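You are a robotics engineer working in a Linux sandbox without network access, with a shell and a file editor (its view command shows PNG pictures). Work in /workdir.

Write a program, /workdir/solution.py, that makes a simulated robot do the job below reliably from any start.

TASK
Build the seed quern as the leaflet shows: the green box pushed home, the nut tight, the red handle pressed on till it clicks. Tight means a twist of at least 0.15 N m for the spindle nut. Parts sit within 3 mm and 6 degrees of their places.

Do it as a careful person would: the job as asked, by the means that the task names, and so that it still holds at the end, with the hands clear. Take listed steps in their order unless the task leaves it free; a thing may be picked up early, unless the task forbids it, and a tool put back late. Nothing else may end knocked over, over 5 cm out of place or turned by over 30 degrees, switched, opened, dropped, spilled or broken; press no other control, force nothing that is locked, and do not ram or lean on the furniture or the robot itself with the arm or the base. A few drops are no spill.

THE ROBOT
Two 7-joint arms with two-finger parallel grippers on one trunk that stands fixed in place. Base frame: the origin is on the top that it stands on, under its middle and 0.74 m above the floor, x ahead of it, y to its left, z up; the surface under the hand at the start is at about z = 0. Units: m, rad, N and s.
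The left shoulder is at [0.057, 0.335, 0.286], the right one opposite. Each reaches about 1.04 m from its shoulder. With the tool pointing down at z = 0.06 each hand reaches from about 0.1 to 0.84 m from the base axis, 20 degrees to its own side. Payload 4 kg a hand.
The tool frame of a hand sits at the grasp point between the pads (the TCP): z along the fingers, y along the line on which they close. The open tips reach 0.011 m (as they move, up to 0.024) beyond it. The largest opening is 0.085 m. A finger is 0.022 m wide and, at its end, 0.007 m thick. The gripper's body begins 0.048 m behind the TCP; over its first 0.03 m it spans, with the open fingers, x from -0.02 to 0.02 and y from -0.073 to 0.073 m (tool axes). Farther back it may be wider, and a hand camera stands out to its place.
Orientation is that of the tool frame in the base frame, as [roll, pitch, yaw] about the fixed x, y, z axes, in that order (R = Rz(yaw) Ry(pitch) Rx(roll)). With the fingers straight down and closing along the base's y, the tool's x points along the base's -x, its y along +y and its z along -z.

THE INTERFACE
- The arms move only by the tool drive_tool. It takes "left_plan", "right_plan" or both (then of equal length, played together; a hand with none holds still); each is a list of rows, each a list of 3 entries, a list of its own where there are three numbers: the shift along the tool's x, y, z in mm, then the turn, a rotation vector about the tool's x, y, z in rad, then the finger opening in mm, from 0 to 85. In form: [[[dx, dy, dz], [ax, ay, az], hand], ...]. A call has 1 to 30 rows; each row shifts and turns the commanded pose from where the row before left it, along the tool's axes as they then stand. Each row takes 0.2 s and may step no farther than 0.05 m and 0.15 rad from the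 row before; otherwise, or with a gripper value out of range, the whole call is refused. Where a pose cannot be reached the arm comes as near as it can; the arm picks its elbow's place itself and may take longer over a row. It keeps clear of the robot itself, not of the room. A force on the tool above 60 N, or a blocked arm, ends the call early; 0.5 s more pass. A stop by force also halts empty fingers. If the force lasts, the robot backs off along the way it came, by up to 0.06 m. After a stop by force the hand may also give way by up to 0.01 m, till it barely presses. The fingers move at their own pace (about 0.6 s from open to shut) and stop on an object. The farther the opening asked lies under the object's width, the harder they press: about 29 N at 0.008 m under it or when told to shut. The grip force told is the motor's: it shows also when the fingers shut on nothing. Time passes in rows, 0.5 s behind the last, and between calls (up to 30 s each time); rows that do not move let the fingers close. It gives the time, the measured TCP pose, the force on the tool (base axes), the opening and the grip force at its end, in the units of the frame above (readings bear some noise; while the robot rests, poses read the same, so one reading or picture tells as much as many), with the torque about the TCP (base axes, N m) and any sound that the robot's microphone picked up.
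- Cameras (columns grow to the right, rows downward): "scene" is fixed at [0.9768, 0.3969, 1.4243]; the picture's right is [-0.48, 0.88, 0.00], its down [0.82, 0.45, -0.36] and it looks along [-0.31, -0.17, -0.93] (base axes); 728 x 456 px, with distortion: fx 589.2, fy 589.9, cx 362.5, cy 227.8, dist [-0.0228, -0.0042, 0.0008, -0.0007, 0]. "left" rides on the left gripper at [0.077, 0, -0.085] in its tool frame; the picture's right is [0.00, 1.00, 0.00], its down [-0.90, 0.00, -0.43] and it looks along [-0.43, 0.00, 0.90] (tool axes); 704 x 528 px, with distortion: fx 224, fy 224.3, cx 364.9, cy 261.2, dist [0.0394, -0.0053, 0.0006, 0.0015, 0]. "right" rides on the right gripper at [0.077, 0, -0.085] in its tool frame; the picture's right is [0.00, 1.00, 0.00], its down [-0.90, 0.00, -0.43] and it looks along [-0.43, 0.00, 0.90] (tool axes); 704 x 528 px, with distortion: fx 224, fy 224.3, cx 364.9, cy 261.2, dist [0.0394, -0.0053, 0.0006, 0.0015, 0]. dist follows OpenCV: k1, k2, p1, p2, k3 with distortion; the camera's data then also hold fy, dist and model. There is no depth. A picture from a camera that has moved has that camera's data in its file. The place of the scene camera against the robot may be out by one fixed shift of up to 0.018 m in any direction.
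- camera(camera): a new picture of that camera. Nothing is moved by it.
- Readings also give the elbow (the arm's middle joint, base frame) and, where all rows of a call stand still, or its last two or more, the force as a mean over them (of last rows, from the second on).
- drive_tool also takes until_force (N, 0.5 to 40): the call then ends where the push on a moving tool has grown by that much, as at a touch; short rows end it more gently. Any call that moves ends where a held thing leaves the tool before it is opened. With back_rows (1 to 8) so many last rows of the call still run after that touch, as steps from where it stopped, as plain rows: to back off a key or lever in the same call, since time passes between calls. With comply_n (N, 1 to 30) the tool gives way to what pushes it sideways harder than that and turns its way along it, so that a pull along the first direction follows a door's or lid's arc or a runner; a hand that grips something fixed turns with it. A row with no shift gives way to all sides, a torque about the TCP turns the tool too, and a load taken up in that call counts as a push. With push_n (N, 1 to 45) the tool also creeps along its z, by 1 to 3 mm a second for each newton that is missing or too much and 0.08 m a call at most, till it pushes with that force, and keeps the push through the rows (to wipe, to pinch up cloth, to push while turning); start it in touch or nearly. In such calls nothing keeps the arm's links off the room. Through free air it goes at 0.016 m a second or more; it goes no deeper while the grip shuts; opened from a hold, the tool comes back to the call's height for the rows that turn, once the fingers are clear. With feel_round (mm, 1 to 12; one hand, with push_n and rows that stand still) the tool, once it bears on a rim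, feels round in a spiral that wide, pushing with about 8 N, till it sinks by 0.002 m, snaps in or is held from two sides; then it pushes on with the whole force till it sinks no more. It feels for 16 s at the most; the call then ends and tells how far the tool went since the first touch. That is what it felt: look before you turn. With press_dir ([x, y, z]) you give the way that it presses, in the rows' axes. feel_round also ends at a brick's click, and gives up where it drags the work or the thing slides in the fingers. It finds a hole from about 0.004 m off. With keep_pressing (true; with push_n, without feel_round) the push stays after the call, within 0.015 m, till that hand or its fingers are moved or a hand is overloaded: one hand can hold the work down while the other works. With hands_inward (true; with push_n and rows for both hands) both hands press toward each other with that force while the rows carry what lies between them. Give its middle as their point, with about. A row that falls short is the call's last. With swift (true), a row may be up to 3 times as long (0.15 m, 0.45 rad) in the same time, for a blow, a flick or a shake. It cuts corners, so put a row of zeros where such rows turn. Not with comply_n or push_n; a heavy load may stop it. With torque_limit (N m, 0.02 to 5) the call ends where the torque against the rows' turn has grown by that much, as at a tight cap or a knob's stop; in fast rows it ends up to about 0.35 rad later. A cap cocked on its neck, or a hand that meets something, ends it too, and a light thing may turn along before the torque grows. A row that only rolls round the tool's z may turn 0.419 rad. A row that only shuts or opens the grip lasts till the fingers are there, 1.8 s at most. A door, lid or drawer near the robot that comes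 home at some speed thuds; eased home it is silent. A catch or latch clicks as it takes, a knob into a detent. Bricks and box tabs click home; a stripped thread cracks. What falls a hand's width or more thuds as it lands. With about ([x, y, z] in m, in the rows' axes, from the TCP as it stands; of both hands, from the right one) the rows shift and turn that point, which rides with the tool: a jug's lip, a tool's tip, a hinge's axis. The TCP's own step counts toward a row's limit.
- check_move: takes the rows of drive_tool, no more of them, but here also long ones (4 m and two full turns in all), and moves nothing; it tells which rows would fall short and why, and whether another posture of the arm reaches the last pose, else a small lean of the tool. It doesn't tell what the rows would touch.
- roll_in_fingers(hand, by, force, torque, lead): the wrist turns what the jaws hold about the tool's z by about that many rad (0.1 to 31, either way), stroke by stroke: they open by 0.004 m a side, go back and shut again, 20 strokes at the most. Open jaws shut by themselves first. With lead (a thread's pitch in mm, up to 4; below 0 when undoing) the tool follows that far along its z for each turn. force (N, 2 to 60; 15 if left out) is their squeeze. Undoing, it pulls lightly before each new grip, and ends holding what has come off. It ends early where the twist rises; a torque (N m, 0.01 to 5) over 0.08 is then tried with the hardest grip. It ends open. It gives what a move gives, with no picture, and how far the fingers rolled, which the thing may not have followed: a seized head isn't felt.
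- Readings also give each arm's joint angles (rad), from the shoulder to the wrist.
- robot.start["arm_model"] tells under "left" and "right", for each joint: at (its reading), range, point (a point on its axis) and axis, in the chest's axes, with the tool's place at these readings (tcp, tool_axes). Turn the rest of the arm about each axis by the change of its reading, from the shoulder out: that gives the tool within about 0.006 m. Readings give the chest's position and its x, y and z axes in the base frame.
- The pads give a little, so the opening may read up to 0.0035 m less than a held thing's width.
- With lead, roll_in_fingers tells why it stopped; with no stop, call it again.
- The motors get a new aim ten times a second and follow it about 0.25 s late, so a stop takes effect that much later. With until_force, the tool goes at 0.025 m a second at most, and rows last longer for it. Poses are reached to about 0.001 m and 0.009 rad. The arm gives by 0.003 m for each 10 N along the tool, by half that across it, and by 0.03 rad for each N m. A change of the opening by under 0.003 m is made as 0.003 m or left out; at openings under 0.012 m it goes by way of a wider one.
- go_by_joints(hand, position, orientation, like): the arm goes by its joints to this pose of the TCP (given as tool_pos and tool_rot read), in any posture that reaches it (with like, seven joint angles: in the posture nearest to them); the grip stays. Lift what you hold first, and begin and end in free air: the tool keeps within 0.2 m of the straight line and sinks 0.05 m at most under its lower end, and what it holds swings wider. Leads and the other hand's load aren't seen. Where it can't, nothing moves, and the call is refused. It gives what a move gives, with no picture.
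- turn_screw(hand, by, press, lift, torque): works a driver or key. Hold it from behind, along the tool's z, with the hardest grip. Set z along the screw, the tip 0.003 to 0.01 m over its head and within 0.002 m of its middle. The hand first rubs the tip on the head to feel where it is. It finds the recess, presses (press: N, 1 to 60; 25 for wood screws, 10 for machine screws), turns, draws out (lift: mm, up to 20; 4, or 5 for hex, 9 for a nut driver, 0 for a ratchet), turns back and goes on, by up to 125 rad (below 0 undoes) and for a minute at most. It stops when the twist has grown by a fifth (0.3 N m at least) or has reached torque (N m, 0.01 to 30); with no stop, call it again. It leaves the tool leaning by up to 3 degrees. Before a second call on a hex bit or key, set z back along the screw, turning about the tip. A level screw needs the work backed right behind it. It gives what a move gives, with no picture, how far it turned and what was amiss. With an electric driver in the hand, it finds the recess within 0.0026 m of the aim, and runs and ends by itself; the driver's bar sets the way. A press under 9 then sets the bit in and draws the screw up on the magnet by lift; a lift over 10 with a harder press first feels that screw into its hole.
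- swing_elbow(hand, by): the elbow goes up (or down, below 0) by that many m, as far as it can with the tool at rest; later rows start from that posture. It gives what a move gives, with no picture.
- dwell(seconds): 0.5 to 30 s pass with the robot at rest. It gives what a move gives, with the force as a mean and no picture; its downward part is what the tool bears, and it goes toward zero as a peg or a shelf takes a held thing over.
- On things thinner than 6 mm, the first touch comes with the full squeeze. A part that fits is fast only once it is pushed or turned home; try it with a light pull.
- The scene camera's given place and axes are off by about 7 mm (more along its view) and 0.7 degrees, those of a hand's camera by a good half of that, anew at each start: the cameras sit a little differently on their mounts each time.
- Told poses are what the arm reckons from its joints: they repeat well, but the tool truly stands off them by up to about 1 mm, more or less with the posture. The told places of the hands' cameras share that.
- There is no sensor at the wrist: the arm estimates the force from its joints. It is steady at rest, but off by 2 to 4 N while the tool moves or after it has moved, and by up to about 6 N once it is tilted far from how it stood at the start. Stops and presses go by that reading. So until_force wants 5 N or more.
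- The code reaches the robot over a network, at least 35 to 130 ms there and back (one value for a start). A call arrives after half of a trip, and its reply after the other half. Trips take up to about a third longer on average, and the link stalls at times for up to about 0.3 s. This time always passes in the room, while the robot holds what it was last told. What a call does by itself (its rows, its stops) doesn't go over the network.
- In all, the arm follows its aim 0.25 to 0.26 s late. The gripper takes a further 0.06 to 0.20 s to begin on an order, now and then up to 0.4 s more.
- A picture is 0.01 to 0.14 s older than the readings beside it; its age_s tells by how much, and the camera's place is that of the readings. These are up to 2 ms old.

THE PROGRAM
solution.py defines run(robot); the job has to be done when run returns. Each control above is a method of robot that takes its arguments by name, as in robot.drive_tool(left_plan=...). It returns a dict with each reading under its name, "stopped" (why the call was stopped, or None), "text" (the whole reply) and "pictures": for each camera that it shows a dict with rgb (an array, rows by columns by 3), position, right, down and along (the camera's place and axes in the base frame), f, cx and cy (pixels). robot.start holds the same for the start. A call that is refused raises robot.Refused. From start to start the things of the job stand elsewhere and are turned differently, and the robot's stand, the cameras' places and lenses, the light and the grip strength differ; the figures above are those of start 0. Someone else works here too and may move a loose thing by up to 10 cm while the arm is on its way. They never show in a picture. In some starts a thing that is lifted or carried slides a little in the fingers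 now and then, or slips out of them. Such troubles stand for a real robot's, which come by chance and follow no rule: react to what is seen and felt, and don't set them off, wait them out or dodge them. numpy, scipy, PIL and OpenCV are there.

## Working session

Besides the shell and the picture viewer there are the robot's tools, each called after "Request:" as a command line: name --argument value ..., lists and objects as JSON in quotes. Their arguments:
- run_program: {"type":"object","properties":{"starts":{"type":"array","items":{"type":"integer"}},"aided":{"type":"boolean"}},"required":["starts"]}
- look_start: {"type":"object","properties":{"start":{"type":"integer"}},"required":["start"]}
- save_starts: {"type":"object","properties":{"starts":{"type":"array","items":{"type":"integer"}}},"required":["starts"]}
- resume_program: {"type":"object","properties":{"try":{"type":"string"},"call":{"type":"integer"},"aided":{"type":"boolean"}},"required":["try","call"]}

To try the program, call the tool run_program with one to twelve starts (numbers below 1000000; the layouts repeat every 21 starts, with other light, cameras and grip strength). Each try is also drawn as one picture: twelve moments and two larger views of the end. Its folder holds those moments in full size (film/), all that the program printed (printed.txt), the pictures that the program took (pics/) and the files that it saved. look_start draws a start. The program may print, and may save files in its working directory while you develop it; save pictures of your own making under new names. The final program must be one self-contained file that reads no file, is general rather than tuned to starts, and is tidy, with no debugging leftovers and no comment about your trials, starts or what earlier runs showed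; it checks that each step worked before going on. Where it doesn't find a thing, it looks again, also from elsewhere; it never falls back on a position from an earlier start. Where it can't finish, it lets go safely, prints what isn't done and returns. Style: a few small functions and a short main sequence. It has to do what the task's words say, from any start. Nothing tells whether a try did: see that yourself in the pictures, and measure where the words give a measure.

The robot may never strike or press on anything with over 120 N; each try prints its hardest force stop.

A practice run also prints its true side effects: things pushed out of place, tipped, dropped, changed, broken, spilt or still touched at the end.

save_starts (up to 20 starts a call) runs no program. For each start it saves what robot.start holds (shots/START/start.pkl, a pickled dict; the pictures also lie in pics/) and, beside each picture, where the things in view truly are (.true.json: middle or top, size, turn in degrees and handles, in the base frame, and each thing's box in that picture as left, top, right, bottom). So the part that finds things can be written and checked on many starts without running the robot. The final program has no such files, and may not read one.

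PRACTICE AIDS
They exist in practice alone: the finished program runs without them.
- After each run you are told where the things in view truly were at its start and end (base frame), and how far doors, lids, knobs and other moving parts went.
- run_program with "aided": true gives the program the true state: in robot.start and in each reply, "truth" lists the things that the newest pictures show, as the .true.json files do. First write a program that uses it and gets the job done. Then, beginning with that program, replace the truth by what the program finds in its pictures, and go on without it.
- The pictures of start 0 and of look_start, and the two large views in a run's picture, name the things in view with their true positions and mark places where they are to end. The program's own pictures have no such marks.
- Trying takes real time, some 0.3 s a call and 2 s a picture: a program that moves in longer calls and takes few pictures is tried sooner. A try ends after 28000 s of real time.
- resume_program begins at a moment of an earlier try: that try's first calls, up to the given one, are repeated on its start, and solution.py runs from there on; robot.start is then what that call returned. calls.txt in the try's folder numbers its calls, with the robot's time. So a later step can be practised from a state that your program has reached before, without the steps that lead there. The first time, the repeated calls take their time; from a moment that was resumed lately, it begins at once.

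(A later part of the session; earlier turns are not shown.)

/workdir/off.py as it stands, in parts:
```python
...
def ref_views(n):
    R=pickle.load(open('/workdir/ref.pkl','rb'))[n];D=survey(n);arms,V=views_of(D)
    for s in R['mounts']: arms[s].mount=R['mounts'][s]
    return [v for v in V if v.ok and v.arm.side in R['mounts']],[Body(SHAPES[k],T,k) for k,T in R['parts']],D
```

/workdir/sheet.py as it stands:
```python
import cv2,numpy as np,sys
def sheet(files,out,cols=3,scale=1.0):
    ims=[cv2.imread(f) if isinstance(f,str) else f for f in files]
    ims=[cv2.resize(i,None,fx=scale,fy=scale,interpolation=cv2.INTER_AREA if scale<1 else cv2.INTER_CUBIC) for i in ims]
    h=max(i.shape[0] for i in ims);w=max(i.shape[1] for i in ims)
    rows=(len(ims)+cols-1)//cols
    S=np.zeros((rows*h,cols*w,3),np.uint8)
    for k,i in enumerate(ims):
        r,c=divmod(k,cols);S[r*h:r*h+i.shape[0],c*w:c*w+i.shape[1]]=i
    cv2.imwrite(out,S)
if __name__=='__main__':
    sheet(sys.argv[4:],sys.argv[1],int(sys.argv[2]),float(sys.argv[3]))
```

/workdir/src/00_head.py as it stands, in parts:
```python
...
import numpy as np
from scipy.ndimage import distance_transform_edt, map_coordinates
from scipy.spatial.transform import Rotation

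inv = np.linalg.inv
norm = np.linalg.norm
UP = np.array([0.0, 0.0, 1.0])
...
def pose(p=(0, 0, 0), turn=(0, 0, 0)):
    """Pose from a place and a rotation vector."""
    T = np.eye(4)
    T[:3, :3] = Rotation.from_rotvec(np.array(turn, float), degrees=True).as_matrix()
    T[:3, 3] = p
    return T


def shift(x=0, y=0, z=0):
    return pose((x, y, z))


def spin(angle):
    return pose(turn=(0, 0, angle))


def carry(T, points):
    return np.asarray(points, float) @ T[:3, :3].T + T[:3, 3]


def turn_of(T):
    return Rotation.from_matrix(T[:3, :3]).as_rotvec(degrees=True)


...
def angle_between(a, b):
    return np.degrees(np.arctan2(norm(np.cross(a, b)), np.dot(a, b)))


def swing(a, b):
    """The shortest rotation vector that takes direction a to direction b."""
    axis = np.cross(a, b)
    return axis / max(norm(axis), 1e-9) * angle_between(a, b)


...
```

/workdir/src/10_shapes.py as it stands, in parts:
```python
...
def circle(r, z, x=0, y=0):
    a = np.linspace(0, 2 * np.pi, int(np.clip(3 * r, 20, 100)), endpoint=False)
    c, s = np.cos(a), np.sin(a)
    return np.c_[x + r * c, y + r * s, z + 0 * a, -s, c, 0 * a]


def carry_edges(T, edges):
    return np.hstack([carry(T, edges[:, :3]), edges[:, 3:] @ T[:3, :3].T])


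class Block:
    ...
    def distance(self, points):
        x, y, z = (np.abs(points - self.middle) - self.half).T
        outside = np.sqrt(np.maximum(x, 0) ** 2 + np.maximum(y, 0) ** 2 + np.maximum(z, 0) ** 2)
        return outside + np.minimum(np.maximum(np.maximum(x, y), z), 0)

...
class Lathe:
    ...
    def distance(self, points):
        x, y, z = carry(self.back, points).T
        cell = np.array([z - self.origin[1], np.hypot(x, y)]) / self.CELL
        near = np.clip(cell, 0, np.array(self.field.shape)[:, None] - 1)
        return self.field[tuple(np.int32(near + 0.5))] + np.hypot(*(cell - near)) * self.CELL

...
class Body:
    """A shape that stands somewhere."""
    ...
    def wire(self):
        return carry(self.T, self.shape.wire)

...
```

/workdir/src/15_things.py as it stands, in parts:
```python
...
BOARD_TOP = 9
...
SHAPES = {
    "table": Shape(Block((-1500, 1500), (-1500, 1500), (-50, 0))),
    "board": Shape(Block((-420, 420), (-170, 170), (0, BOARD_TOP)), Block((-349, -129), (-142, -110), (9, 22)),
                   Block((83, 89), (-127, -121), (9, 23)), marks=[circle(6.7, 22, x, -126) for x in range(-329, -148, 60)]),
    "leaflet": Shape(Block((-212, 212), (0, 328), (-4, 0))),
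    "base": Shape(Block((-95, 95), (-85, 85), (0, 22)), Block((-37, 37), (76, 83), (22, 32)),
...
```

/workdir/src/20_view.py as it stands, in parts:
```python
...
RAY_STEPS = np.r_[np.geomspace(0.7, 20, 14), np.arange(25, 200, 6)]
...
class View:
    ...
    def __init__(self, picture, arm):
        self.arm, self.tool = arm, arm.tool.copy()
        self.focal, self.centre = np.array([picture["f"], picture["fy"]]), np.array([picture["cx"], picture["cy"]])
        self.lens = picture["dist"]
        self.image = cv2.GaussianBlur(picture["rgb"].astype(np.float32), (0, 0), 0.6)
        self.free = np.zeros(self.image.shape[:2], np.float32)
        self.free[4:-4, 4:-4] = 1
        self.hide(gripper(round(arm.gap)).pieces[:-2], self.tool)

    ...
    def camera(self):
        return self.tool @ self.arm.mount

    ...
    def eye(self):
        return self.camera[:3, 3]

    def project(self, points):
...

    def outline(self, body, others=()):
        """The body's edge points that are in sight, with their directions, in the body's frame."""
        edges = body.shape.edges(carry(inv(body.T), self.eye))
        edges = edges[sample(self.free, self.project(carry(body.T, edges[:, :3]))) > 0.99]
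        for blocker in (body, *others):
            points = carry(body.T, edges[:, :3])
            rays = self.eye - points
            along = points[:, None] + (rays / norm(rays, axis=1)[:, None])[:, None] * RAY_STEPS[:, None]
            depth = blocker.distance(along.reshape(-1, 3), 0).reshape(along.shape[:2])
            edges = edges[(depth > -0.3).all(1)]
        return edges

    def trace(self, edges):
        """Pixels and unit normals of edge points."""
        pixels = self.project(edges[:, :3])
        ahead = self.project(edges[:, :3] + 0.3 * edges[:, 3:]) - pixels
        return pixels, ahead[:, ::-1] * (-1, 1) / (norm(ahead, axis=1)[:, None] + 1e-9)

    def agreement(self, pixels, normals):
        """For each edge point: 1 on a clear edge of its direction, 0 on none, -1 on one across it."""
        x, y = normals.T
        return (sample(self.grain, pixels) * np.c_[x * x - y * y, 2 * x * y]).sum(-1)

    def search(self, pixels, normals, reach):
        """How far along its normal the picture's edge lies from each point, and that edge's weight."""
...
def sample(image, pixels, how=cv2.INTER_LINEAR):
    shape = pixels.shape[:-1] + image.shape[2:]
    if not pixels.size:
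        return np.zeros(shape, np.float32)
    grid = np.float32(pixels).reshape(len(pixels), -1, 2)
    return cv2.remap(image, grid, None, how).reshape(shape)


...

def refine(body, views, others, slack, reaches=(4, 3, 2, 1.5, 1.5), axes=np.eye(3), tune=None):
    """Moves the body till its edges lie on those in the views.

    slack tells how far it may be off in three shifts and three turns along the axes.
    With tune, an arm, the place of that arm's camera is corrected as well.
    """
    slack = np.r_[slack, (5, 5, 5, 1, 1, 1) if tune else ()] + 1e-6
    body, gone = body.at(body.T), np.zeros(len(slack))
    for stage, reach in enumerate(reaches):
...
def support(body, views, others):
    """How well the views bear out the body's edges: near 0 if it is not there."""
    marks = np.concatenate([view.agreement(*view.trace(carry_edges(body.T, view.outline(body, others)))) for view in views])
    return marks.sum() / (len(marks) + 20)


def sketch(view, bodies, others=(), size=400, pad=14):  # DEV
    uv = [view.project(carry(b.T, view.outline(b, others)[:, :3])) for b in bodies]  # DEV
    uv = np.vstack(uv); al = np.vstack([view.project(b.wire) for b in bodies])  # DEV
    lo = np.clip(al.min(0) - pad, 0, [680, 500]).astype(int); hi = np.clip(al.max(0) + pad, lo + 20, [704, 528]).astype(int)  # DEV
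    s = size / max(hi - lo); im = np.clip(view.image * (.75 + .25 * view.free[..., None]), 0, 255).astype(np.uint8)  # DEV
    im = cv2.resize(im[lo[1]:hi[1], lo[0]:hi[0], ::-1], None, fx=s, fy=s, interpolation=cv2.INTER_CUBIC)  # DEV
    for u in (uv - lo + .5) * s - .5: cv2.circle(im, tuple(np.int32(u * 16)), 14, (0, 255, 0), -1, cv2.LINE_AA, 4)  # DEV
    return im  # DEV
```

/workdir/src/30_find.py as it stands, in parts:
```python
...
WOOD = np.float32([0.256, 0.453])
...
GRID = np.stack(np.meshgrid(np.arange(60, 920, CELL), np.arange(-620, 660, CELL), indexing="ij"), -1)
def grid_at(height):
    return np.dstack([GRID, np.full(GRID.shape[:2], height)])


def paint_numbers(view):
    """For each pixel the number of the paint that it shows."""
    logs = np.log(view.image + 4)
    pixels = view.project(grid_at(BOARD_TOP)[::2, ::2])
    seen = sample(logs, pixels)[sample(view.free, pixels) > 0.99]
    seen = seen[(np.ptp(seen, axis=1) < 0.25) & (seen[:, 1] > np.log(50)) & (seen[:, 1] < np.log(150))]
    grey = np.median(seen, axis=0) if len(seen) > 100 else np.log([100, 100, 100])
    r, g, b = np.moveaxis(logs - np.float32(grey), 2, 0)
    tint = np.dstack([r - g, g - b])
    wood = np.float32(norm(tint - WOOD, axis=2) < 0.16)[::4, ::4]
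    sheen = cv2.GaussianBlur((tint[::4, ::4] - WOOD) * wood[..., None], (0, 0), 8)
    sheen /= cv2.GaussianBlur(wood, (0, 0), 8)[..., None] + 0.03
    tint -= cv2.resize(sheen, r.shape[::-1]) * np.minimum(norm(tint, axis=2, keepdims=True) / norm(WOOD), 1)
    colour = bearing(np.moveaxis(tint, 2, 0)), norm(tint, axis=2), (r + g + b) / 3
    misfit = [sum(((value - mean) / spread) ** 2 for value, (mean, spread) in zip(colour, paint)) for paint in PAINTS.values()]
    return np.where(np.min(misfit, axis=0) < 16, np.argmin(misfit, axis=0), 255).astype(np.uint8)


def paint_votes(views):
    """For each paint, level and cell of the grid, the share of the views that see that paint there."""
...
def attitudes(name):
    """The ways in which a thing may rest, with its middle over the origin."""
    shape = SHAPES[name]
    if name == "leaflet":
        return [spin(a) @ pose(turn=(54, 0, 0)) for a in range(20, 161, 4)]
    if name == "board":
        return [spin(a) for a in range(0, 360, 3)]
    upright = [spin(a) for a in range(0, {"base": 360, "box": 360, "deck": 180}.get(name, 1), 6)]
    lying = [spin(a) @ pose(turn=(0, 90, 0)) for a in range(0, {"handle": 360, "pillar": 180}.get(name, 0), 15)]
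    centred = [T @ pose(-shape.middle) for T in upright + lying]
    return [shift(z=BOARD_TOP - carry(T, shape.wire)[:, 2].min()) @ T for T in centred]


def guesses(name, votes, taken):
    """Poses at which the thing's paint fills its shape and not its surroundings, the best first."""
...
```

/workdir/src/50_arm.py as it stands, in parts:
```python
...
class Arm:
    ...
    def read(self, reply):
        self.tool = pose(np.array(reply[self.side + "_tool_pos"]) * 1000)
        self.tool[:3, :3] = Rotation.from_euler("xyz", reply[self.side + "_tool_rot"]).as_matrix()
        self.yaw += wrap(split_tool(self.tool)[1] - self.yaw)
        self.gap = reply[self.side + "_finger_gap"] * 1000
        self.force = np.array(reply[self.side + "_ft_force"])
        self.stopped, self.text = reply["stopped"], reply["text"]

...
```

View /workdir/v/a.png

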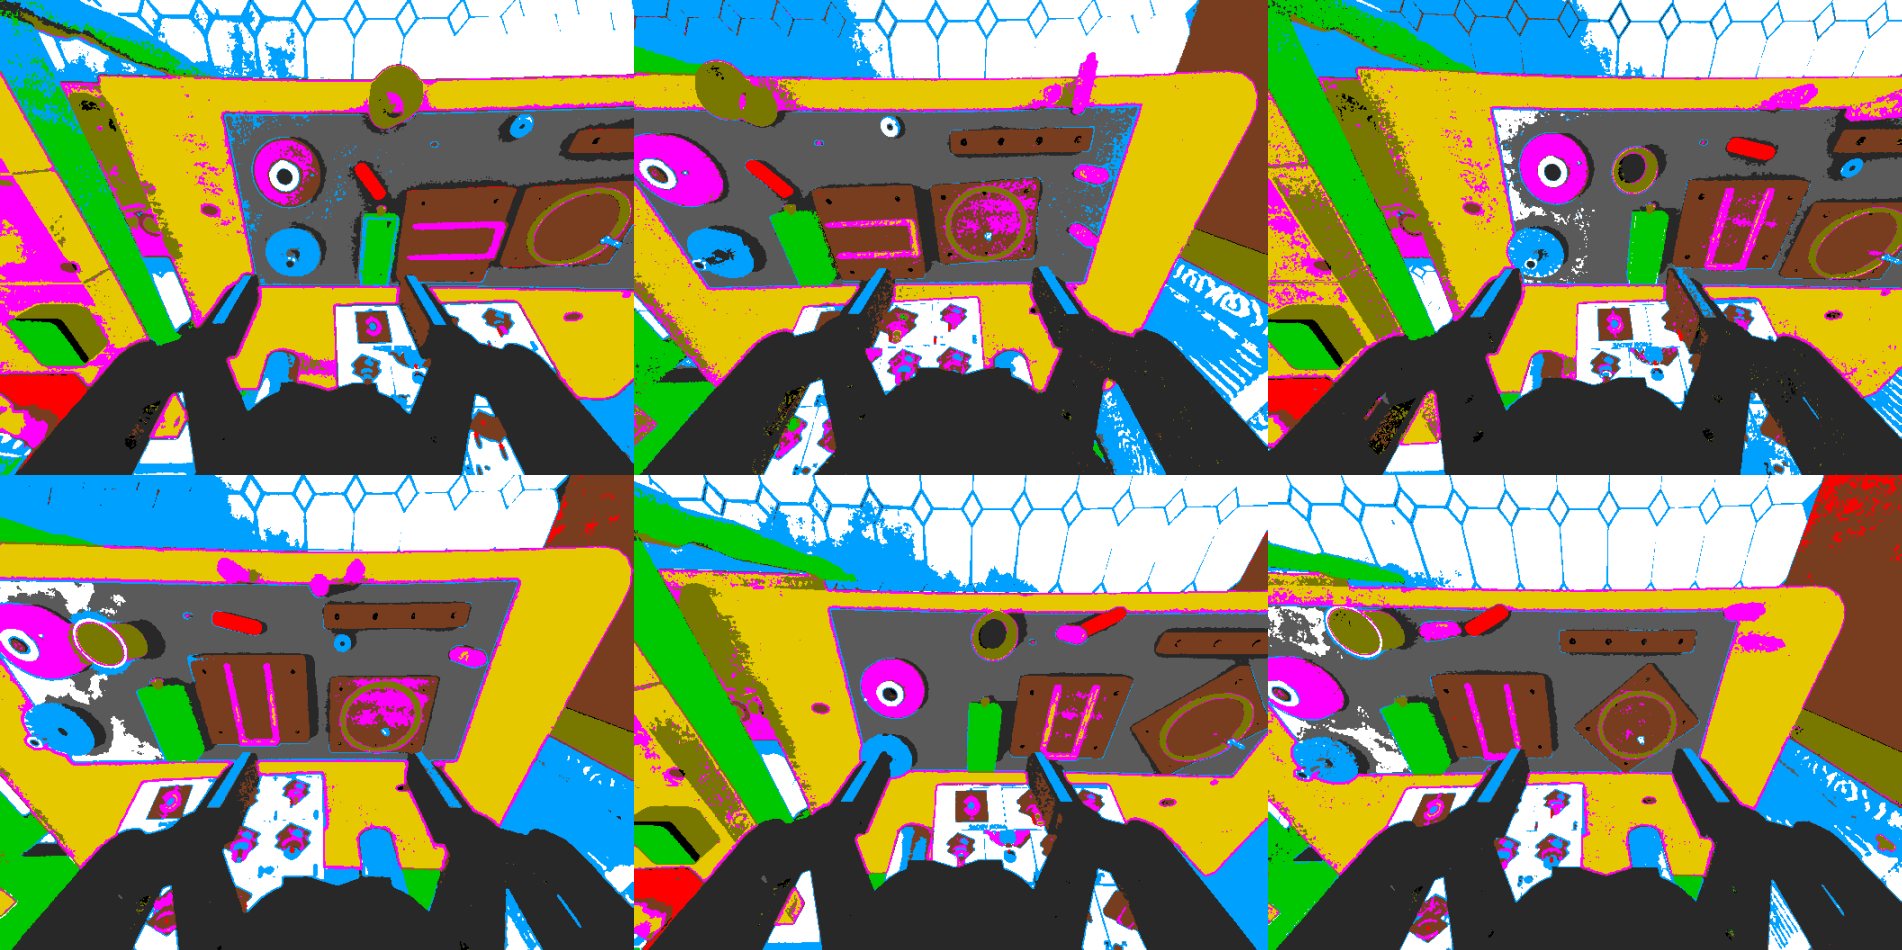

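```bash
cd /workdir && python3 - <<'E'
s=open('src/30_find.py').read()
s=s.replace('''    wood = np.float32(norm(tint - WOOD, axis=2) < 0.16)[::4, ::4]
''','''    wood = np.float32((norm(tint - WOOD, axis=2) < 0.14) & (r + g + b > 0.1))
    wood = cv2.erode(wood, np.ones((13, 13)))[::4, ::4]
''').replace('[..., None] + 0.03','[..., None] + 0.04')
s+='''

def nearest_views(views, point, count):
    seeing = [view for view in views if sample(view.free, view.project(point[None]))[0] > 0.99]
    return sorted(seeing, key=lambda view: norm(view.eye - point))[:count]


def nudge(body, views):
    """The best of the small shifts of the body, judged by its edges, and its support."""
    shifts = np.array(list(itertools.product((-5, -2.5, 0, 2.5, 5), (-5, -2.5, 0, 2.5, 5), (0,))))
    marks, count = np.zeros(len(shifts)), 20
    for view in views:
        edges = carry_edges(body.T, view.outline(body))
        marks += view.agreement(view.project(edges[:, :3] + shifts[:, None]), view.trace(edges)[1]).sum(1)
        count += len(edges)
    return marks.max() / count, body.at(pose(shifts[marks.argmax()]) @ body.T)


def rests(body, ground):
    """The body set down on the ground; off the board's edge also tipped outward."""
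    found = [body]
    for board in (thing for thing in ground if thing.name == "board"):
        x, y, _ = carry(inv(board.T), body.middle)
        beyond, way = max((abs(x) - 420, (np.sign(x), 0, 0)), (abs(y) - 170, (0, np.sign(y), 0)))
        if beyond > 0:
            found = [body.at(shift(z=-BOARD_TOP) @ body.T)]
        for tilt in (14, 34) if -3 < beyond < body.shape.radius and body.T[2, 2] > 0.9 and body.name != "pillar" else ():
            tipped = body.at(pose(body.middle, tilt * np.cross(UP, board.T[:3, :3] @ way)) @ pose(-body.middle) @ body.T)
            found.append(tipped.at(shift(z=-tipped.wire[:, 2].min()) @ tipped.T))
    return found


def settle(body, views, others, reaches=(5, 3.5, 2.5, 1.5, 1.5)):
    """Fits a loose thing; one that stands nearly upright is taken to stand upright."""
    body = refine(body, views, others, (9, 9, 3, 4, 4, 9), reaches)
    if angle_between(body.T[:3, 2], UP) < 5:
        upright = pose(body.middle, swing(body.T[:3, 2], UP)) @ pose(-body.middle) @ body.T
        body = refine(body.at(upright), views, others, (9, 9, 1, 0, 0, 9), (2, 1.5))
    return body


def spot(name, views, votes, known, tries):
    """Places where the thing may be, each with its support, the best first."""
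    taken = np.zeros(GRID.shape[:2], bool)
    for thing in known:
        if thing.name == "board":
            taken |= thing.distance(grid_at(5).reshape(-1, 3), 200).reshape(taken.shape) > 130
        elif thing.name != "table":
            taken |= np.min([thing.distance(grid_at(z).reshape(-1, 3)) for z in (15, 25)], axis=0).reshape(taken.shape) < 3
    rough = []
    for _, T in guesses(name, votes, taken)[:tries]:
        for body in rests(Body(SHAPES[name], T, name), known):
            rough.append(nudge(body, nearest_views(views, body.middle, 5)))
    found = []
    for _, body in sorted(rough, key=lambda guess: -guess[0])[:max(8, tries // 3)]:
        near = nearest_views(views, body.middle, 6)
        if near:
            others = [thing for thing in known if norm(thing.middle - body.middle) < 250 and thing.name not in ("table", "board")]
            body = settle(body, near, others)
            found.append((support(body, near, others), body))
    return sorted(found, key=lambda guess: -guess[0])
'''
open('src/30_find.py','w').write(s)
s=open('src/20_view.py').read()
s=s.replace("np.c_[x * x - y * y, 2 * x * y]).sum(-1)","np.c_[x * x - y * y, 2 * x * y]).sum(-1)")
open('src/20_view.py','w').write(s)
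E
cat > t13.py <<'E'
from off import *
for n in map(int,sys.argv[1:]):
  V,P,D=ref_views(n);t0=time.time();votes=paint_votes(V);print(n,end=' ')
  b=[t for t in D['truth'] if 'board' in t['name']][0];TB=pose((b['centre'][0]*1000,b['centre'][1]*1000,0),(0,0,b['yaw']))
  b=D['truth'][-1];TL=pose((b['centre'][0]*1000,b['centre'][1]*1000,0),(0,0,b['yaw']))@shift(0,-96.5,0)@pose(turn=(54,0,0))
  P+=[Body(SHAPES['board'],TB,'board'),Body(SHAPES['leaflet'],TL,'leaflet')];known=[]
  for k,tries in dict(board=12,leaflet=12,base=16,deck=16,box=8,runner=8,**{'bed stone':8},hopper=8,handle=12,pillar=70,nut=30).items():
    t=time.time();F=spot(k,V,votes,known,tries);mine=[p for p in P if p.name==k];got=[]
    for s,B in F:
      if all(norm(B.middle-g.middle)>20 for _,g in got): got.append((s,B))
    o=[]
    for s,B in got[:len(mine)+1]:
      p=min(mine,key=lambda p:norm(p.middle-B.middle));d=norm(p.middle-B.middle);a=angle_between(p.T[:3,2],B.T[:3,2])
      if k in('base','box','board','deck','leaflet'): a=norm(turn_of(inv(p.T)@B.T))
      if k in('pillar','deck','handle'): a=min(a,180-a)
      o.append(f'{s:.2f}'+('' if d<3.5 and a<5 else 'x' if d>20 else f'[{d:.0f},{a:.0f}]'))
    known+=[B for s,B in got[:len(mine)]]
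    print(k[:3],*o,end='; ')
  print(round(time.time()-t0),'s',flush=True)
E
(python3 t13.py 24 25 28 21 22 23 26 29 30 > v/o1.txt &  python3 t13.py 32 34 35 36 37 38 39 41 33 > v/o2.txt; wait); cat v/o1.txt v/o2.txt
```

```text
24 boa 0.58 0.33x; lea 0.05x 0.04x; bas 0.79; dec 0.71; box 0.55; run 0.70 0.18x; bed 0.68 0.11x; hop 0.55 0.04x; han 0.51; pil 0.59 0.51 0.36 0.33 0.20x; nut 0.65 0.26x; 28 s
25 boa 0.62 0.33x; lea 0.05x 0.03x; bas 0.80 0.20x; dec 0.68; box 0.61; run 0.75 0.08x; bed 0.72 0.19x; hop 0.74 0.06x; han 0.45[2,7]; pil 0.54 0.49 0.45 0.42 0.19x; nut 0.73[1,5] 0.31x; 26 s
28 boa 0.67 0.31x; lea 0.07x 0.06x; bas 0.81 0.24x; dec 0.70; box 0.60; run 0.78 0.11x; bed 0.75 0.22x; hop 0.73 0.04x; han 0.47; pil 0.61 0.51 0.44 0.23x 0.19x; nut 0.64 0.39x; 25 s
21 boa 0.65 0.33x; lea 0.05x 0.03x; bas 0.81; dec 0.68; box 0.60[15,179]; run 0.70 0.21x; bed 0.68 0.12x; hop 0.68 0.05x; han 0.35; pil 0.60 0.54 0.38 0.35 0.16x; nut 0.73 0.48x; 25 s
22 boa 0.63 0.32x; lea 0.15x 0.14x; bas 0.82 0.19x; dec 0.69; box 0.60; run 0.74 0.05x; bed 0.71 0.15x; hop 0.73 0.11x; han 0.46; pil 0.62 0.61 0.51 0.43 0.23x; nut 0.58 0.38x; 24 s
23 boa 0.67 0.41x; lea 0.21x 0.10x; bas 0.83; dec 0.74; box 0.60; run 0.73 0.20x; bed 0.77 0.13x; hop 0.76 0.11x; han 0.38; pil 0.70 0.60 0.57 0.45 0.25x; nut 0.51 0.25x; 24 s
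26 boa 0.68 0.41x; lea 0.06x 0.04x; bas 0.80; dec 0.71; box 0.60[16,180]; run 0.75 0.19x; bed 0.74 0.25x; hop 0.76 0.08x; han 0.51 0.17x; pil 0.61 0.53 0.51 0.35 0.17x; nut 0.64 0.31x; 23 s
29 boa 0.66 0.41x; lea 0.06x 0.04x; bas 0.81 0.11x; dec 0.73; box 0.64; run 0.74 0.20x; bed 0.75 0.27x; hop 0.75 0.08x; han 0.52 0.08x; pil 0.64 0.59 0.56 0.41 0.28x; nut 0.68 0.34x; 24 s
30 boa 0.68 0.34x; lea 0.06x 0.06x; bas 0.81 0.17x; dec 0.74; box 0.62; run 0.75 0.19x; bed 0.72 0.17x; hop 0.74 0.06x; han 0.62[2,5] 0.34x; pil 0.57 0.50 0.45 0.41 0.25x; nut 0.55 0.32x; 26 s
32 boa 0.56 0.29x; lea 0.07x 0.06x; bas 0.82 0.16x; dec 0.73; box 0.62; run 0.71 0.22x; bed 0.75 0.21x; hop 0.70 0.12x; han 0.45[1,6]; pil 0.62 0.57 0.52 0.40 0.21x; nut 0.68 0.49x; 28 s
34 boa 0.66 0.37x; lea 0.03x 0.01x; bas 0.84; dec 0.72; box 0.62; run 0.80 0.18x; bed 0.73 0.24x; hop 0.64 0.06x; han 0.44; pil 0.64 0.57 0.55 0.51 0.23x; nut 0.71 0.34x; 25 s
35 boa 0.68 0.30x; lea 0.14x 0.04x; bas 0.82 0.23x; dec 0.70; box 0.64; run 0.74 0.20x; bed 0.70 0.15x; hop 0.67 0.10x; han 0.46; pil 0.64 0.62 0.62 0.44 0.16x; nut 0.70 0.25x; 25 s
36 boa 0.70 0.46x; lea 0.07x 0.03x; bas 0.81 0.24x; dec 0.72; box 0.60; run 0.72 0.08x; bed 0.71 0.20x; hop 0.73 0.05x; han 0.49; pil 0.47 0.45 0.44 0.33 0.27x; nut 0.69 0.29x; 25 s
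37 boa 0.63 0.33x; lea 0.14x 0.10x; bas 0.81; dec 0.71; box 0.60; run 0.76 0.05x; bed 0.71 0.24x; hop 0.65 0.03x; han 0.39; pil 0.66 0.45 0.42 0.35 0.20x; nut 0.73 0.35x; 23 s
38 boa 0.68 0.40x; lea 0.21x 0.13x; bas 0.80; dec 0.71; box 0.62; run 0.72 0.18x; bed 0.69 0.20x; hop 0.72 0.08x; han 0.49; pil 0.64 0.54 0.50 0.19[13,4] 0.13x; nut 0.71 0.50x; 23 s
39 boa 0.56 0.25x; lea 0.05x 0.05x; bas 0.81 0.10x; dec 0.68; box 0.60 0.36x; run 0.76 0.21x; bed 0.72 0.18x; hop 0.70 0.20x; han 0.45 0.20x; pil 0.62 0.61 0.55 0.40 0.16x; nut 0.74 0.40x; 25 s
41 boa 0.64 0.40x; lea 0.17x 0.07x; bas 0.81 0.21x; dec 0.73; box 0.65; run 0.75 0.19x; bed 0.75 0.24x; hop 0.73 0.07x; han 0.48 0.08x; pil 0.56 0.49 0.48 0.37 0.20x; nut 0.71 0.28x; 23 s
33 boa 0.66 0.39x; lea 0.36x 0.30x; bas 0.80; dec 0.73; box 0.65; run 0.75 0.13x; bed 0.77 0.16x; hop 0.69 0.18x; han 0.43 0.18x; pil 0.55 0.52 0.43 0.40 0.40x; nut 0.72 0.53x; 20 s
```

```bash
cd /workdir && cat > t14.py <<'E'
from off import *
rng=np.random.default_rng(0);R={}
for n in (21,24,25,26,28,30,36,37,38,39,41):
  V,P,D=ref_views(n);raw=[v.image.copy() for v in V]
  for k in (1,2,3):
    for v,im in zip(V,raw):
      l=im.mean(2,keepdims=True);v.image=l+k*(im-l);v.__dict__.pop('grain',None)
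    for p in P:
      if p.name not in('pillar','nut','handle'): continue
      near=nearest_views(V,p.middle,6);B=settle(p,near,[]);a=[];c=[]
      for v in near:
        e=carry_edges(B.T,v.outline(B));m=v.agreement(*v.trace(e));a.append(m)
        d=e[:,:3]-v.eye;d/=norm(d,axis=1)[:,None];out=(B.distance((e[:,None,:3]+d[:,None]*RAY_STEPS[:,None]).reshape(-1,3),0).reshape(len(e),-1)>-.5).all(1) if len(e) else np.zeros(0,bool);c.append(m[out])
      one=[refine(B,[v],[],(9,9,0,0,0,0),(2,1.5)).middle-B.middle for v in near[:3]]
      R.setdefault((p.name,k),[]).append((np.concatenate(a).mean(),np.concatenate(c).mean(),np.median(norm(one,axis=1))))
for k in sorted(R): print(k,np.sort(R[k],0)[:4].T.round(2)[:2].tolist(),np.mean(R[k],0).round(2))
E
python3 t14.py
```

```text
('handle', 1) [[0.32, 0.4, 0.45, 0.46], [0.48, 0.56, 0.59, 0.59]] [0.47 0.61 0.51]
('handle', 2) [[0.35, 0.45, 0.5, 0.51], [0.53, 0.64, 0.66, 0.66]] [0.52 0.68 0.55]
('handle', 3) [[0.37, 0.47, 0.52, 0.53], [0.56, 0.66, 0.69, 0.69]] [0.54 0.7  0.46]
('nut', 1) [[0.66, 0.66, 0.66, 0.67], [0.58, 0.61, 0.61, 0.64]] [0.71 0.65 0.58]
('nut', 2) [[0.67, 0.67, 0.68, 0.7], [0.62, 0.63, 0.64, 0.65]] [0.72 0.67 0.57]
('nut', 3) [[0.66, 0.67, 0.68, 0.71], [0.62, 0.65, 0.65, 0.65]] [0.73 0.68 0.57]
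('pillar', 1) [[0.26, 0.34, 0.37, 0.38], [0.33, 0.36, 0.44, 0.44]] [0.51 0.58 0.53]
('pillar', 2) [[0.27, 0.37, 0.38, 0.39], [0.35, 0.41, 0.45, 0.45]] [0.54 0.62 0.53]
('pillar', 3) [[0.29, 0.38, 0.39, 0.41], [0.37, 0.44, 0.46, 0.47]] [0.56 0.64 0.51]
```

```bash
cd /workdir && python3 - <<'E'
s=open('src/20_view.py').read()
s=s.replace('''        self.image = cv2.GaussianBlur(picture["rgb"].astype(np.float32), (0, 0), 0.6)
''','''        self.rgb = cv2.GaussianBlur(picture["rgb"].astype(np.float32), (0, 0), 0.6)
        self.image = 2 * self.rgb - self.rgb.mean(2, keepdims=True)  # stronger colours tell wood from wood
''').replace("np.clip(view.image * (.75","np.clip(view.rgb * (.75")
open('src/20_view.py','w').write(s)
s=open('src/30_find.py').read()
s=s.replace("np.log(view.image + 4)","np.log(view.rgb + 4)")
s=s.replace('''def spot(''','''def right_way_round(body, views, others):
    """The body or its twin turned end for end, whichever the edges that tell them apart bear out."""
    flip = {"box": spin(180), "base": spin(180), "handle": shift(z=68) @ pose(turn=(180, 0, 0))}.get(body.name)
    if flip is None:
        return body
    twins, merits = (body, settle(body.at(body.T @ flip), views, others, (3, 2, 1.5))), []
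    for twin in twins:
        merits.append(0)
        for view in views:
            outline = view.outline(twin, others)
            flipped = carry(flip, twin.shape.edges(carry(inv(twin.T @ flip), view.eye))[:, :3])
            own = outline[KDTree(flipped).query(outline[:, :3])[0] > 2]
            merits[-1] += view.agreement(*view.trace(carry_edges(twin.T, own))).sum()
    log("way round", body.name, np.round(merits))  # DEV
    return twins[int(np.argmax(merits))]


def spot(''')
s=s.replace('''            body = settle(body, near, others)
''','''            body = settle(body, near, others, (16, 12, 8, 5, 3, 2) if name in ("board", "leaflet") else (5, 3.5, 2.5, 1.5, 1.5))
''')
s=s.replace("range(20, 161, 4)","range(20, 161, 3)")
open('src/30_find.py','w').write(s)
s=open('src/15_things.py').read()
s=s.replace("(0, 328), (-4, 0)","(0, 328), (-30, 0)")
open('src/15_things.py','w').write(s)
s=open('src/30_find.py').read()
s=s.replace("return [spin(a) @ pose(turn=(54, 0, 0)) for","return [shift(z=BOARD_TOP) @ spin(a) @ pose(turn=(54, 0, 0)) for")
open('src/30_find.py','w').write(s)
s=open('src/00_head.py').read()
s=s.replace("from scipy.ndimage import distance_transform_edt, map_coordinates\n","from scipy.ndimage import distance_transform_edt\nfrom scipy.spatial import KDTree\n")
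open('src/00_head.py','w').write(s)
E
cat >> off.py <<'E'
def log(*a): print(*a,end=' | ')
E
cat > t15.py <<'E'
from off import *
for n in map(int,sys.argv[1:]):
  V,P,D=ref_views(n);votes=paint_votes(V);print(n,end=' ')
  b=[t for t in D['truth'] if 'board' in t['name']][0];TB=pose((b['centre'][0]*1000,b['centre'][1]*1000,0),(0,0,b['yaw']))
  b=D['truth'][-1];TL=pose((b['centre'][0]*1000,b['centre'][1]*1000,0),(0,0,b['yaw']))@shift(0,-96.5,0)@pose(turn=(54,0,0))
  G=guesses('leaflet',votes,np.zeros(GRID.shape[:2],bool));X=inv(TL)@G[0][1];print(round(G[0][0],2),X[:3,3].round(),turn_of(X).round(),end=' ')
  s,B=spot('leaflet',V,votes,[Body(SHAPES['board'],TB,'board')],8)[0];X=inv(TL)@B.T;print(round(s,2),X[:3,3].round(),turn_of(X).round(),end=' ')
  for p in P:
    if p.name in('box','handle'): right_way_round(p,nearest_views(V,p.middle,6),[])
  print()
E
(python3 t15.py 24 25 28 21 22 23 26 29 30 > v/o1.txt &  python3 t15.py 32 34 35 36 37 38 39 41 33 > v/o2.txt; wait); cat v/o1.txt v/o2.txt
```

```text
24 0.36 [-259. -268.  384.] [-0. -1. -1.] 0.17 [-138. -267.  378.] [ 1. -2. -1.] way round box [51. 19.] | way round handle [111.  50.] | 
25 0.37 [-223.  -86.  134.] [0. 2. 1.] 0.18 [-223.  -84.  145.] [-2. -0.  2.] way round box [48. 15.] | way round handle [48. -9.] | 
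28 0.35 [-315. -257.  369.] [0. 1. 1.] 0.1 [-320. -265.  380.] [-0. -4. -3.] way round box [84. 19.] | way round handle [65. 30.] | 
21 0.38 [ 140. -277.  397.] [-0. -3. -2.] 0.13 [ 201. -281.  394.] [ 1. -3. -2.] way round box [59.  6.] | way round handle [-19. -12.] | 
22 0.4 [-256.  -76.  120.] [0. 1. 1.] 0.12 [ 45. -75. 120.] [ 1.  2. -2.] way round box [90. 12.] | way round handle [72. 25.] | 
23 0.39 [-329. -261.  375.] [-0. -1. -1.] 0.2 [-311. -268.  392.] [-2. -0.  2.] way round box [41. 44.] | way round handle [ -4. -11.] | 
26 0.39 [-250. -279.  400.] [-0.  4.  3.] 0.09 [ -82. -270.  390.] [-1.  5.  2.] way round box [60. 44.] | way round handle [90. 19.] | 
29 0.35 [-228. -266.  381.] [ 0. -2. -2.] 0.1 [-229. -266.  374.] [ 1. -4. -3.] way round box [67. 14.] | way round handle [82. 62.] | 
30 0.39 [-309.  -85.  133.] [-0. -1. -1.] 0.15 [-314.  -84.  126.] [-0. -0.  2.] way round box [81. 37.] | way round handle [99. 63.] | 
32 0.39 [-248. -271.  388.] [-0. -1. -1.] 0.13 [ -80. -271.  386.] [ 0. -1. -0.] way round box [86. 21.] | way round handle [59. -6.] | 
34 0.39 [-180. -296.  423.] [-0.  7.  5.] 0.19 [-168. -293.  432.] [-2.  6.  4.] way round box [57. 14.] | way round handle [47.  1.] | 
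35 0.4 [-274. -271.  388.] [-0. -1. -1.] 0.13 [-220. -268.  379.] [ 1. -1. -2.] way round box [76. 29.] | way round handle [53.  2.] | 
36 0.4 [-368. -261.  375.] [-0. -5. -4.] 0.14 [-367. -257.  370.] [ 1. -6. -2.] way round box [82. 16.] | way round handle [64. 19.] | 
37 0.4 [-201. -296.  422.] [0. 9. 6.] 0.15 [-101. -280.  402.] [1. 8. 8.] way round box [80.  8.] | way round handle [-10.  -8.] | 
38 0.43 [ 200. -259.  372.] [-0.  2.  2.] 0.13 [-248. -282.  396.] [0. 3. 5.] way round box [34. 19.] | way round handle [67. 12.] | 
39 0.33 [-245. -276.  395.] [ 0. -5. -4.] 0.07 [-256. -274.  387.] [ 1. -0.  1.] way round box [49.  5.] | way round handle [55. 42.] | 
41 0.4 [-309.  -85.  133.] [0. 2. 1.] 0.26 [-65. -83. 141.] [-2. -0. -0.] way round box [92. 49.] | way round handle [80. 32.] | 
33 0.46 [ 47. -74. 118.] [ 0. -2. -1.] 0.29 [ 33. -81. 123.] [ 0. -3. -9.] way round box [117.  11.] | way round handle [40. 33.] | 
```

```bash
cd /workdir && ls runs/007_start21 runs/007_start21/pics | head -30; cat runs/007_start21/calls.txt | head -8; df -h /workdir | tail -1; du -sh runs; cat > t16.py <<'E'
from off import *
ims=[]
for n in (21,36,38):
  V,P,D=ref_views(n);b=[t for t in D['truth'] if 'board' in t['name']][0];TB=pose((b['centre'][0]*1000,b['centre'][1]*1000,0),(0,0,b['yaw']))
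  for v in V[:3]:
    im=np.uint8(v.rgb[...,::-1]).copy()
    for x,z,c in((540,0,(0,0,255)),(600,0,(0,255,255)),(600,100,(255,0,255)),(700,100,(255,0,0))):
      for u in v.project(carry(TB,[(x,y,z) for y in range(-300,400,10)])): cv2.circle(im,tuple(np.int32(u)),1,c,-1)
    ims.append(im)
sheet(ims[:6],'v/a.png',3,.8)
E
python3 t16.py
```

```text
runs/007_start21:
calls.txt
film
film.png
pics
printed.txt
solution.py
survey.pkl

runs/007_start21/pics:
000_left.json
000_left.png
000_right.json
000_right.png
000_scene.json
000_scene.png
004_left.json
004_left.png
007_left.json
007_left.png
009_left.json
009_left.png
012_left.json
012_left.png
014_left.json
014_left.png
016_left.json
016_left.png
019_left.json
019_left.png
1 1.6 s drive_tool
2 3.4 s drive_tool
3 4.4 s drive_tool
4 4.5 s camera
5 7.7 s drive_tool
6 7.8 s camera
7 11.0 s drive_tool
8 11.1 s camera
/dev/vda        252G  2.4G   79G   3% /
759M	runs
```

View /workdir/v/a.png

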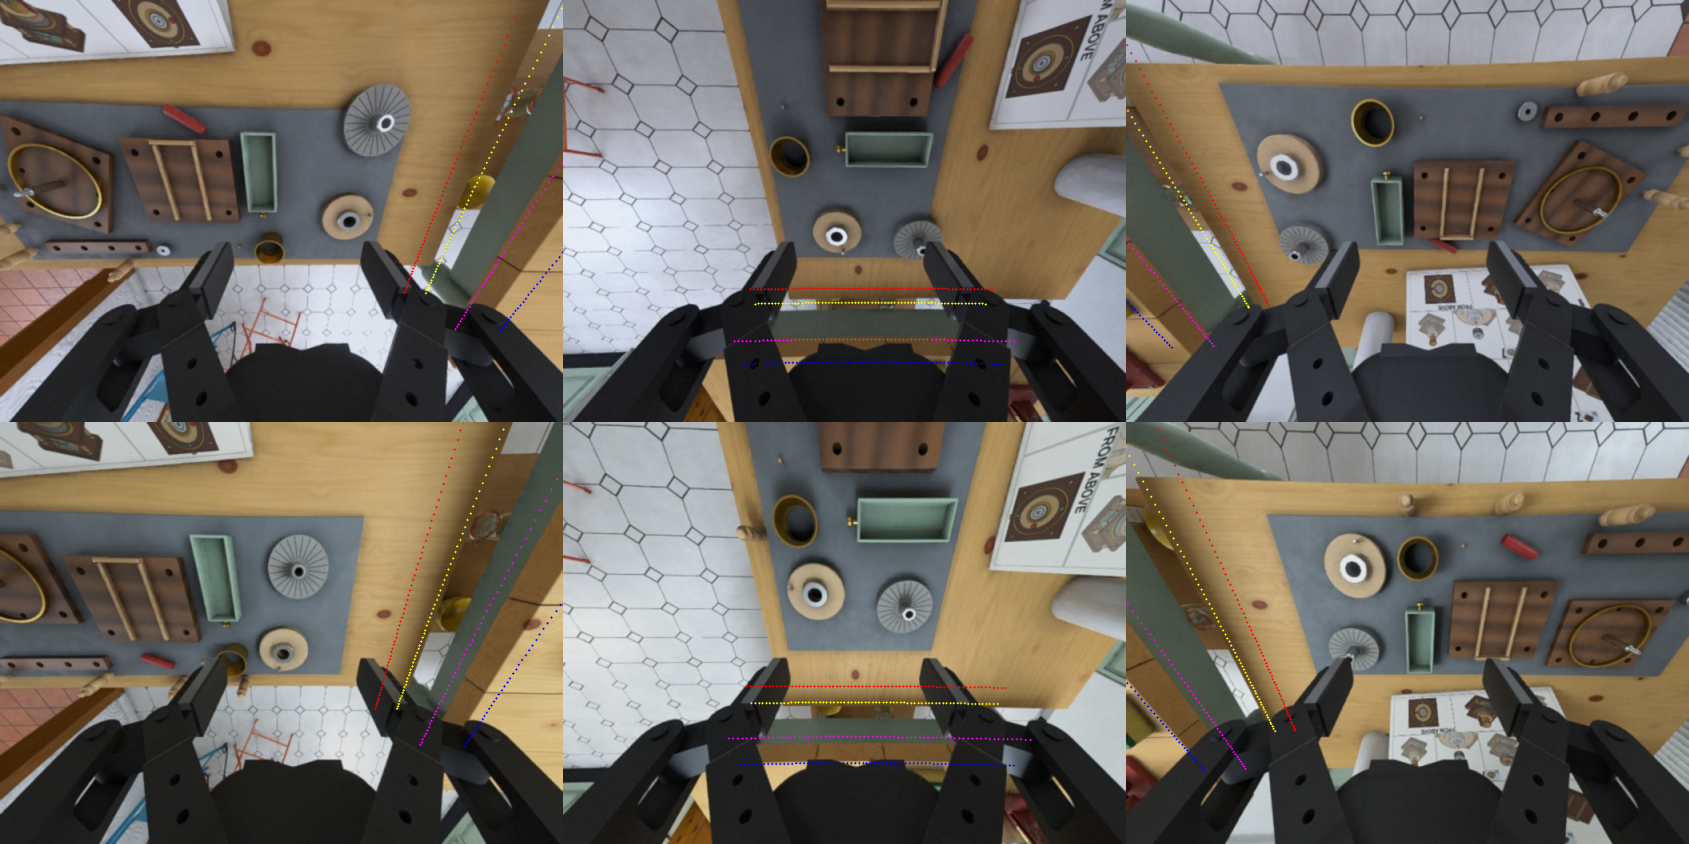

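```bash
cd /workdir && python3 - <<'E'
s=open('src/20_view.py').read()
a=s.index('def refine(');b=s.index('def sketch(')
s=s[:a]+'''def align(group, views, others, slack, reaches=(4, 3, 2, 1.5, 1.5), axes=np.eye(3), tune=None):
    """The motion that lays the edges of a rigid group of bodies on those in the views.

    slack tells how far the group may be off in three shifts and three turns along the axes.
    With tune, an arm, the place of that arm's camera is corrected as well.
    """
    slack = np.r_[slack, (5, 5, 5, 1, 1, 1) if tune else ()] + 1e-6
    motion, gone = np.eye(4), np.zeros(len(slack))
    for stage, reach in enumerate(reaches):
        if stage in (0, len(reaches) - 2):
            moved = [body.at(motion @ body.T) for body in group]
            outlines = [carry_edges(inv(motion), view.outline(moved, others)) for view in views]
        pivot = carry(motion, group[0].middle)
        rows, offsets, weights = [], [], []
        for view, outline in zip(views, outlines):
            edges = carry_edges(motion, outline)
            points, (pixels, normals) = edges[:, :3], view.trace(edges)
            pull = np.array([((view.project(points + 0.01 * e) - pixels) * normals).sum(1) / 0.01 for e in np.eye(3)]).T
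            row = [pull @ axes, np.radians(np.cross(points - pivot, pull)) @ axes]
            if tune:
                own = view.camera[:3, :3]
                row += [-pull @ own, -np.radians(np.cross(points - view.eye, pull)) @ own]
            offset, weight = view.search(pixels, normals, reach)
            rows.append(np.hstack(row)), offsets.append(offset), weights.append(weight)
        rows, offsets, weights = map(np.concatenate, (rows, offsets, weights))
        step = np.zeros(len(slack))
        for spread in np.array([1, 0.5, 0.35, 0.25, 0.25]) * reach:
            trust = weights / (1 + ((offsets - rows @ step) / spread) ** 2)
            step = np.linalg.solve(rows.T * trust @ rows + np.diag(slack ** -2), rows.T * trust @ offsets - gone / slack ** 2)
        gone += step
        motion = pose(pivot + axes @ step[:3], axes @ step[3:6]) @ pose(-pivot) @ motion
        if tune:
            tune.mount = tune.mount @ pose(step[6:9], step[9:])
    return motion


def refine(body, *given, **options):
    return body.at(align([body], *given, **options) @ body.T)


def marks(group, views, others):
    """For each edge point of the group that is in sight, how well its view bears it out."""
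    return np.concatenate([np.zeros(0)] + [view.agreement(*view.trace(view.outline(group, others))) for view in views])


def support(group, views, others):
    """How well the views bear out the group's edges: near 0 if it is not there."""
    found = marks(group, views, others)
    return found.sum() / (len(found) + 20)


'''+s[b:]
a=s.index('    def outline(');b=s.index('    def trace(')
s=s[:a]+'''    def outline(self, group, others=()):
        """The edge points of a group of bodies that are in sight, with their directions."""
        edges = np.vstack([carry_edges(body.T, body.shape.edges(carry(inv(body.T), self.eye))) for body in group])
        edges = edges[sample(self.free, self.project(edges[:, :3])) > 0.99]
        for blocker in (*group, *others):
            rays = self.eye - edges[:, :3]
            rays /= norm(rays, axis=1)[:, None]
            near = norm(np.cross(blocker.middle - self.eye, rays), axis=1) < blocker.shape.radius
            along = edges[near, None, :3] + rays[near, None] * RAY_STEPS[:, None]
            near[near] = (blocker.distance(along.reshape(-1, 3), 0).reshape(along.shape[:2]) < -0.3).any(1)
            edges = edges[~near]
        return edges

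'''+s[b:]
s=s.replace('''    uv = [view.project(carry(b.T, view.outline(b, others)[:, :3])) for b in bodies]  # DEV
    uv = np.vstack(uv); al''','''    uv = view.project(view.outline(bodies, others)[:, :3]); al''')
open('src/20_view.py','w').write(s)

s=open('src/30_find.py').read()
s=s.replace("edges = carry_edges(body.T, view.outline(body))","edges = view.outline([body])").replace("marks, count = np","merits, count = np").replace("marks += view","merits += view").replace("marks.max() / count, body.at(pose(shifts[marks.argmax()])","merits.max() / count, body.at(pose(shifts[merits.argmax()])")
s=s.replace('''            outline = view.outline(twin, others)
            flipped = carry(flip, twin.shape.edges(carry(inv(twin.T @ flip), view.eye))[:, :3])
            own = outline[KDTree(flipped).query(outline[:, :3])[0] > 2]
            merits[-1] += view.agreement(*view.trace(carry_edges(twin.T, own))).sum()
''','''            outline, flipped = view.outline([twin], others), twin.T @ flip
            shared = KDTree(carry(flipped, twin.shape.edges(carry(inv(flipped), view.eye))[:, :3]))
            merits[-1] += view.agreement(*view.trace(outline[shared.query(outline[:, :3])[0] > 2])).sum()
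''')
a=s.index('def spot(')
s=s[:a]+'''def no_room_for(name, known):
    """The cells of the grid where the thing cannot be."""
    taken = np.zeros(GRID.shape[:2], bool)
    for thing in known:
        if thing.name == "board":
            x, y, _ = np.moveaxis(carry(inv(thing.T), grid_at(0)), 2, 0)
            taken |= (np.abs(x) > 560) | (np.abs(y - 20) > 280) | (y < 170) & (name == "leaflet")
        else:
            taken |= np.min([thing.distance(grid_at(z).reshape(-1, 3)) for z in (15, 25)], axis=0).reshape(taken.shape) < 3
    return taken


def spot(name, views, votes, known):
    """Poses that the thing may have, each with its support, the best first."""
    tries = {"pillar": 75, "nut": 40}.get(name, 16)
    rough = []
    for _, T in guesses(name, votes, no_room_for(name, known))[:tries]:
        for body in rests(Body(SHAPES[name], T, name), known):
            rough.append(nudge(body, nearest_views(views, body.middle, 5)))
    found, others = [], [thing for thing in known if thing.name != "board"]
    reaches = (16, 12, 8, 5, 3, 2) if name in ("board", "leaflet") else (5, 3.5, 2.5, 1.5, 1.5)
    for _, body in sorted(rough, key=lambda guess: -guess[0])[:max(8, tries // 3)]:
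        near = nearest_views(views, body.middle, 6)
        if near:
            body = settle(body, near, others, reaches)
            found.append((support([body], near, others), body))
    return sorted(found, key=lambda guess: -guess[0])
'''
open('src/30_find.py','w').write(s)
s=open('t15.py').read()
s=s.replace("np.zeros(GRID.shape[:2],bool)","no_room_for('leaflet',[Body(SHAPES['board'],TB,'board')])").replace(",8)[0]",")[0]").replace("if p.name in('box','handle'):","if 0:")
open('t15.py','w').write(s)
E
(python3 t15.py 24 25 28 21 22 23 26 29 30 > v/o1.txt &  python3 t15.py 32 34 35 36 37 38 39 41 33 > v/o2.txt; wait); cat v/o1.txt v/o2.txt
```

```text
24 0.27 [-2.  2. 12.] [-0. -1. -1.] 0.77 [-1. -0. -5.] [4. 1. 0.] 
25 0.26 [  89.  189. -245.] [0. 4. 3.] 0.79 [  89.  184. -262.] [4. 3. 2.] 
28 0.26 [1. 5. 8.] [0. 1. 1.] 0.76 [ 1.  1. -7.] [-0.  3. -1.] 
21 0.28 [ 5.  3. 12.] [-0. -1. -1.] 0.8 [ 2. -1. -5.] [ 5. -0. -0.] 
22 0.29 [  60.  189. -244.] [0. 1. 1.] 0.79 [  60.  188. -252.] [-0.  2.  0.] 
23 0.27 [3. 6. 7.] [-0. -1. -1.] 0.8 [  1.  -4. -13.] [ 5.  0. -0.] 
26 0.28 [ 5.  4. 10.] [-0.  2.  1.] 0.74 [  1.  -3. -12.] [5. 1. 0.] 
29 0.24 [-0.  7.  6.] [ 0. -2. -2.] 0.77 [ -1.  -2. -11.] [ 4. -1. -0.] 
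30 0.27 [ -49.  194. -252.] [ 0. -6. -4.] 0.78 [ -49.  190. -264.] [ 2. -6. -4.] 
32 0.28 [ 1.  4. 10.] [-0. -1. -1.] 0.77 [ -0.  -1. -10.] [ 5. -0. -0.] 
34 0.27 [-1.  6.  7.] [-0.  0.  0.] 0.74 [-1.  2. -2.] [ 1. -0.  0.] 
35 0.27 [-1.  3. 11.] [-0. -1. -1.] 0.77 [ -0.  -2. -10.] [5. 0. 0.] 
36 0.26 [1. 6. 8.] [-0. -0. -0.] 0.69 [ 2. -2. -9.] [ 5.  0. -0.] 
37 0.27 [ 2.  4. 10.] [0. 2. 1.] 0.77 [-2.  1. -4.] [ 0. -2.  0.] 
38 0.29 [4. 6. 6.] [ 0.  0. -0.] 0.75 [ 1. -1. -8.] [ 2.  1. -1.] 
39 0.25 [3. 9. 3.] [0. 2. 2.] 0.75 [ -2.  -4. -16.] [ 3. -0. -0.] 
41 0.27 [  -9.  190. -246.] [-0. -1. -1.] 0.76 [ -11.  185. -265.] [ 6.  1. -0.] 
33 0.23 [ 215.  240. -315.] [-0. 59. 43.] 0.76 [ -21.  199. -272.] [1. 3. 0.] 
```

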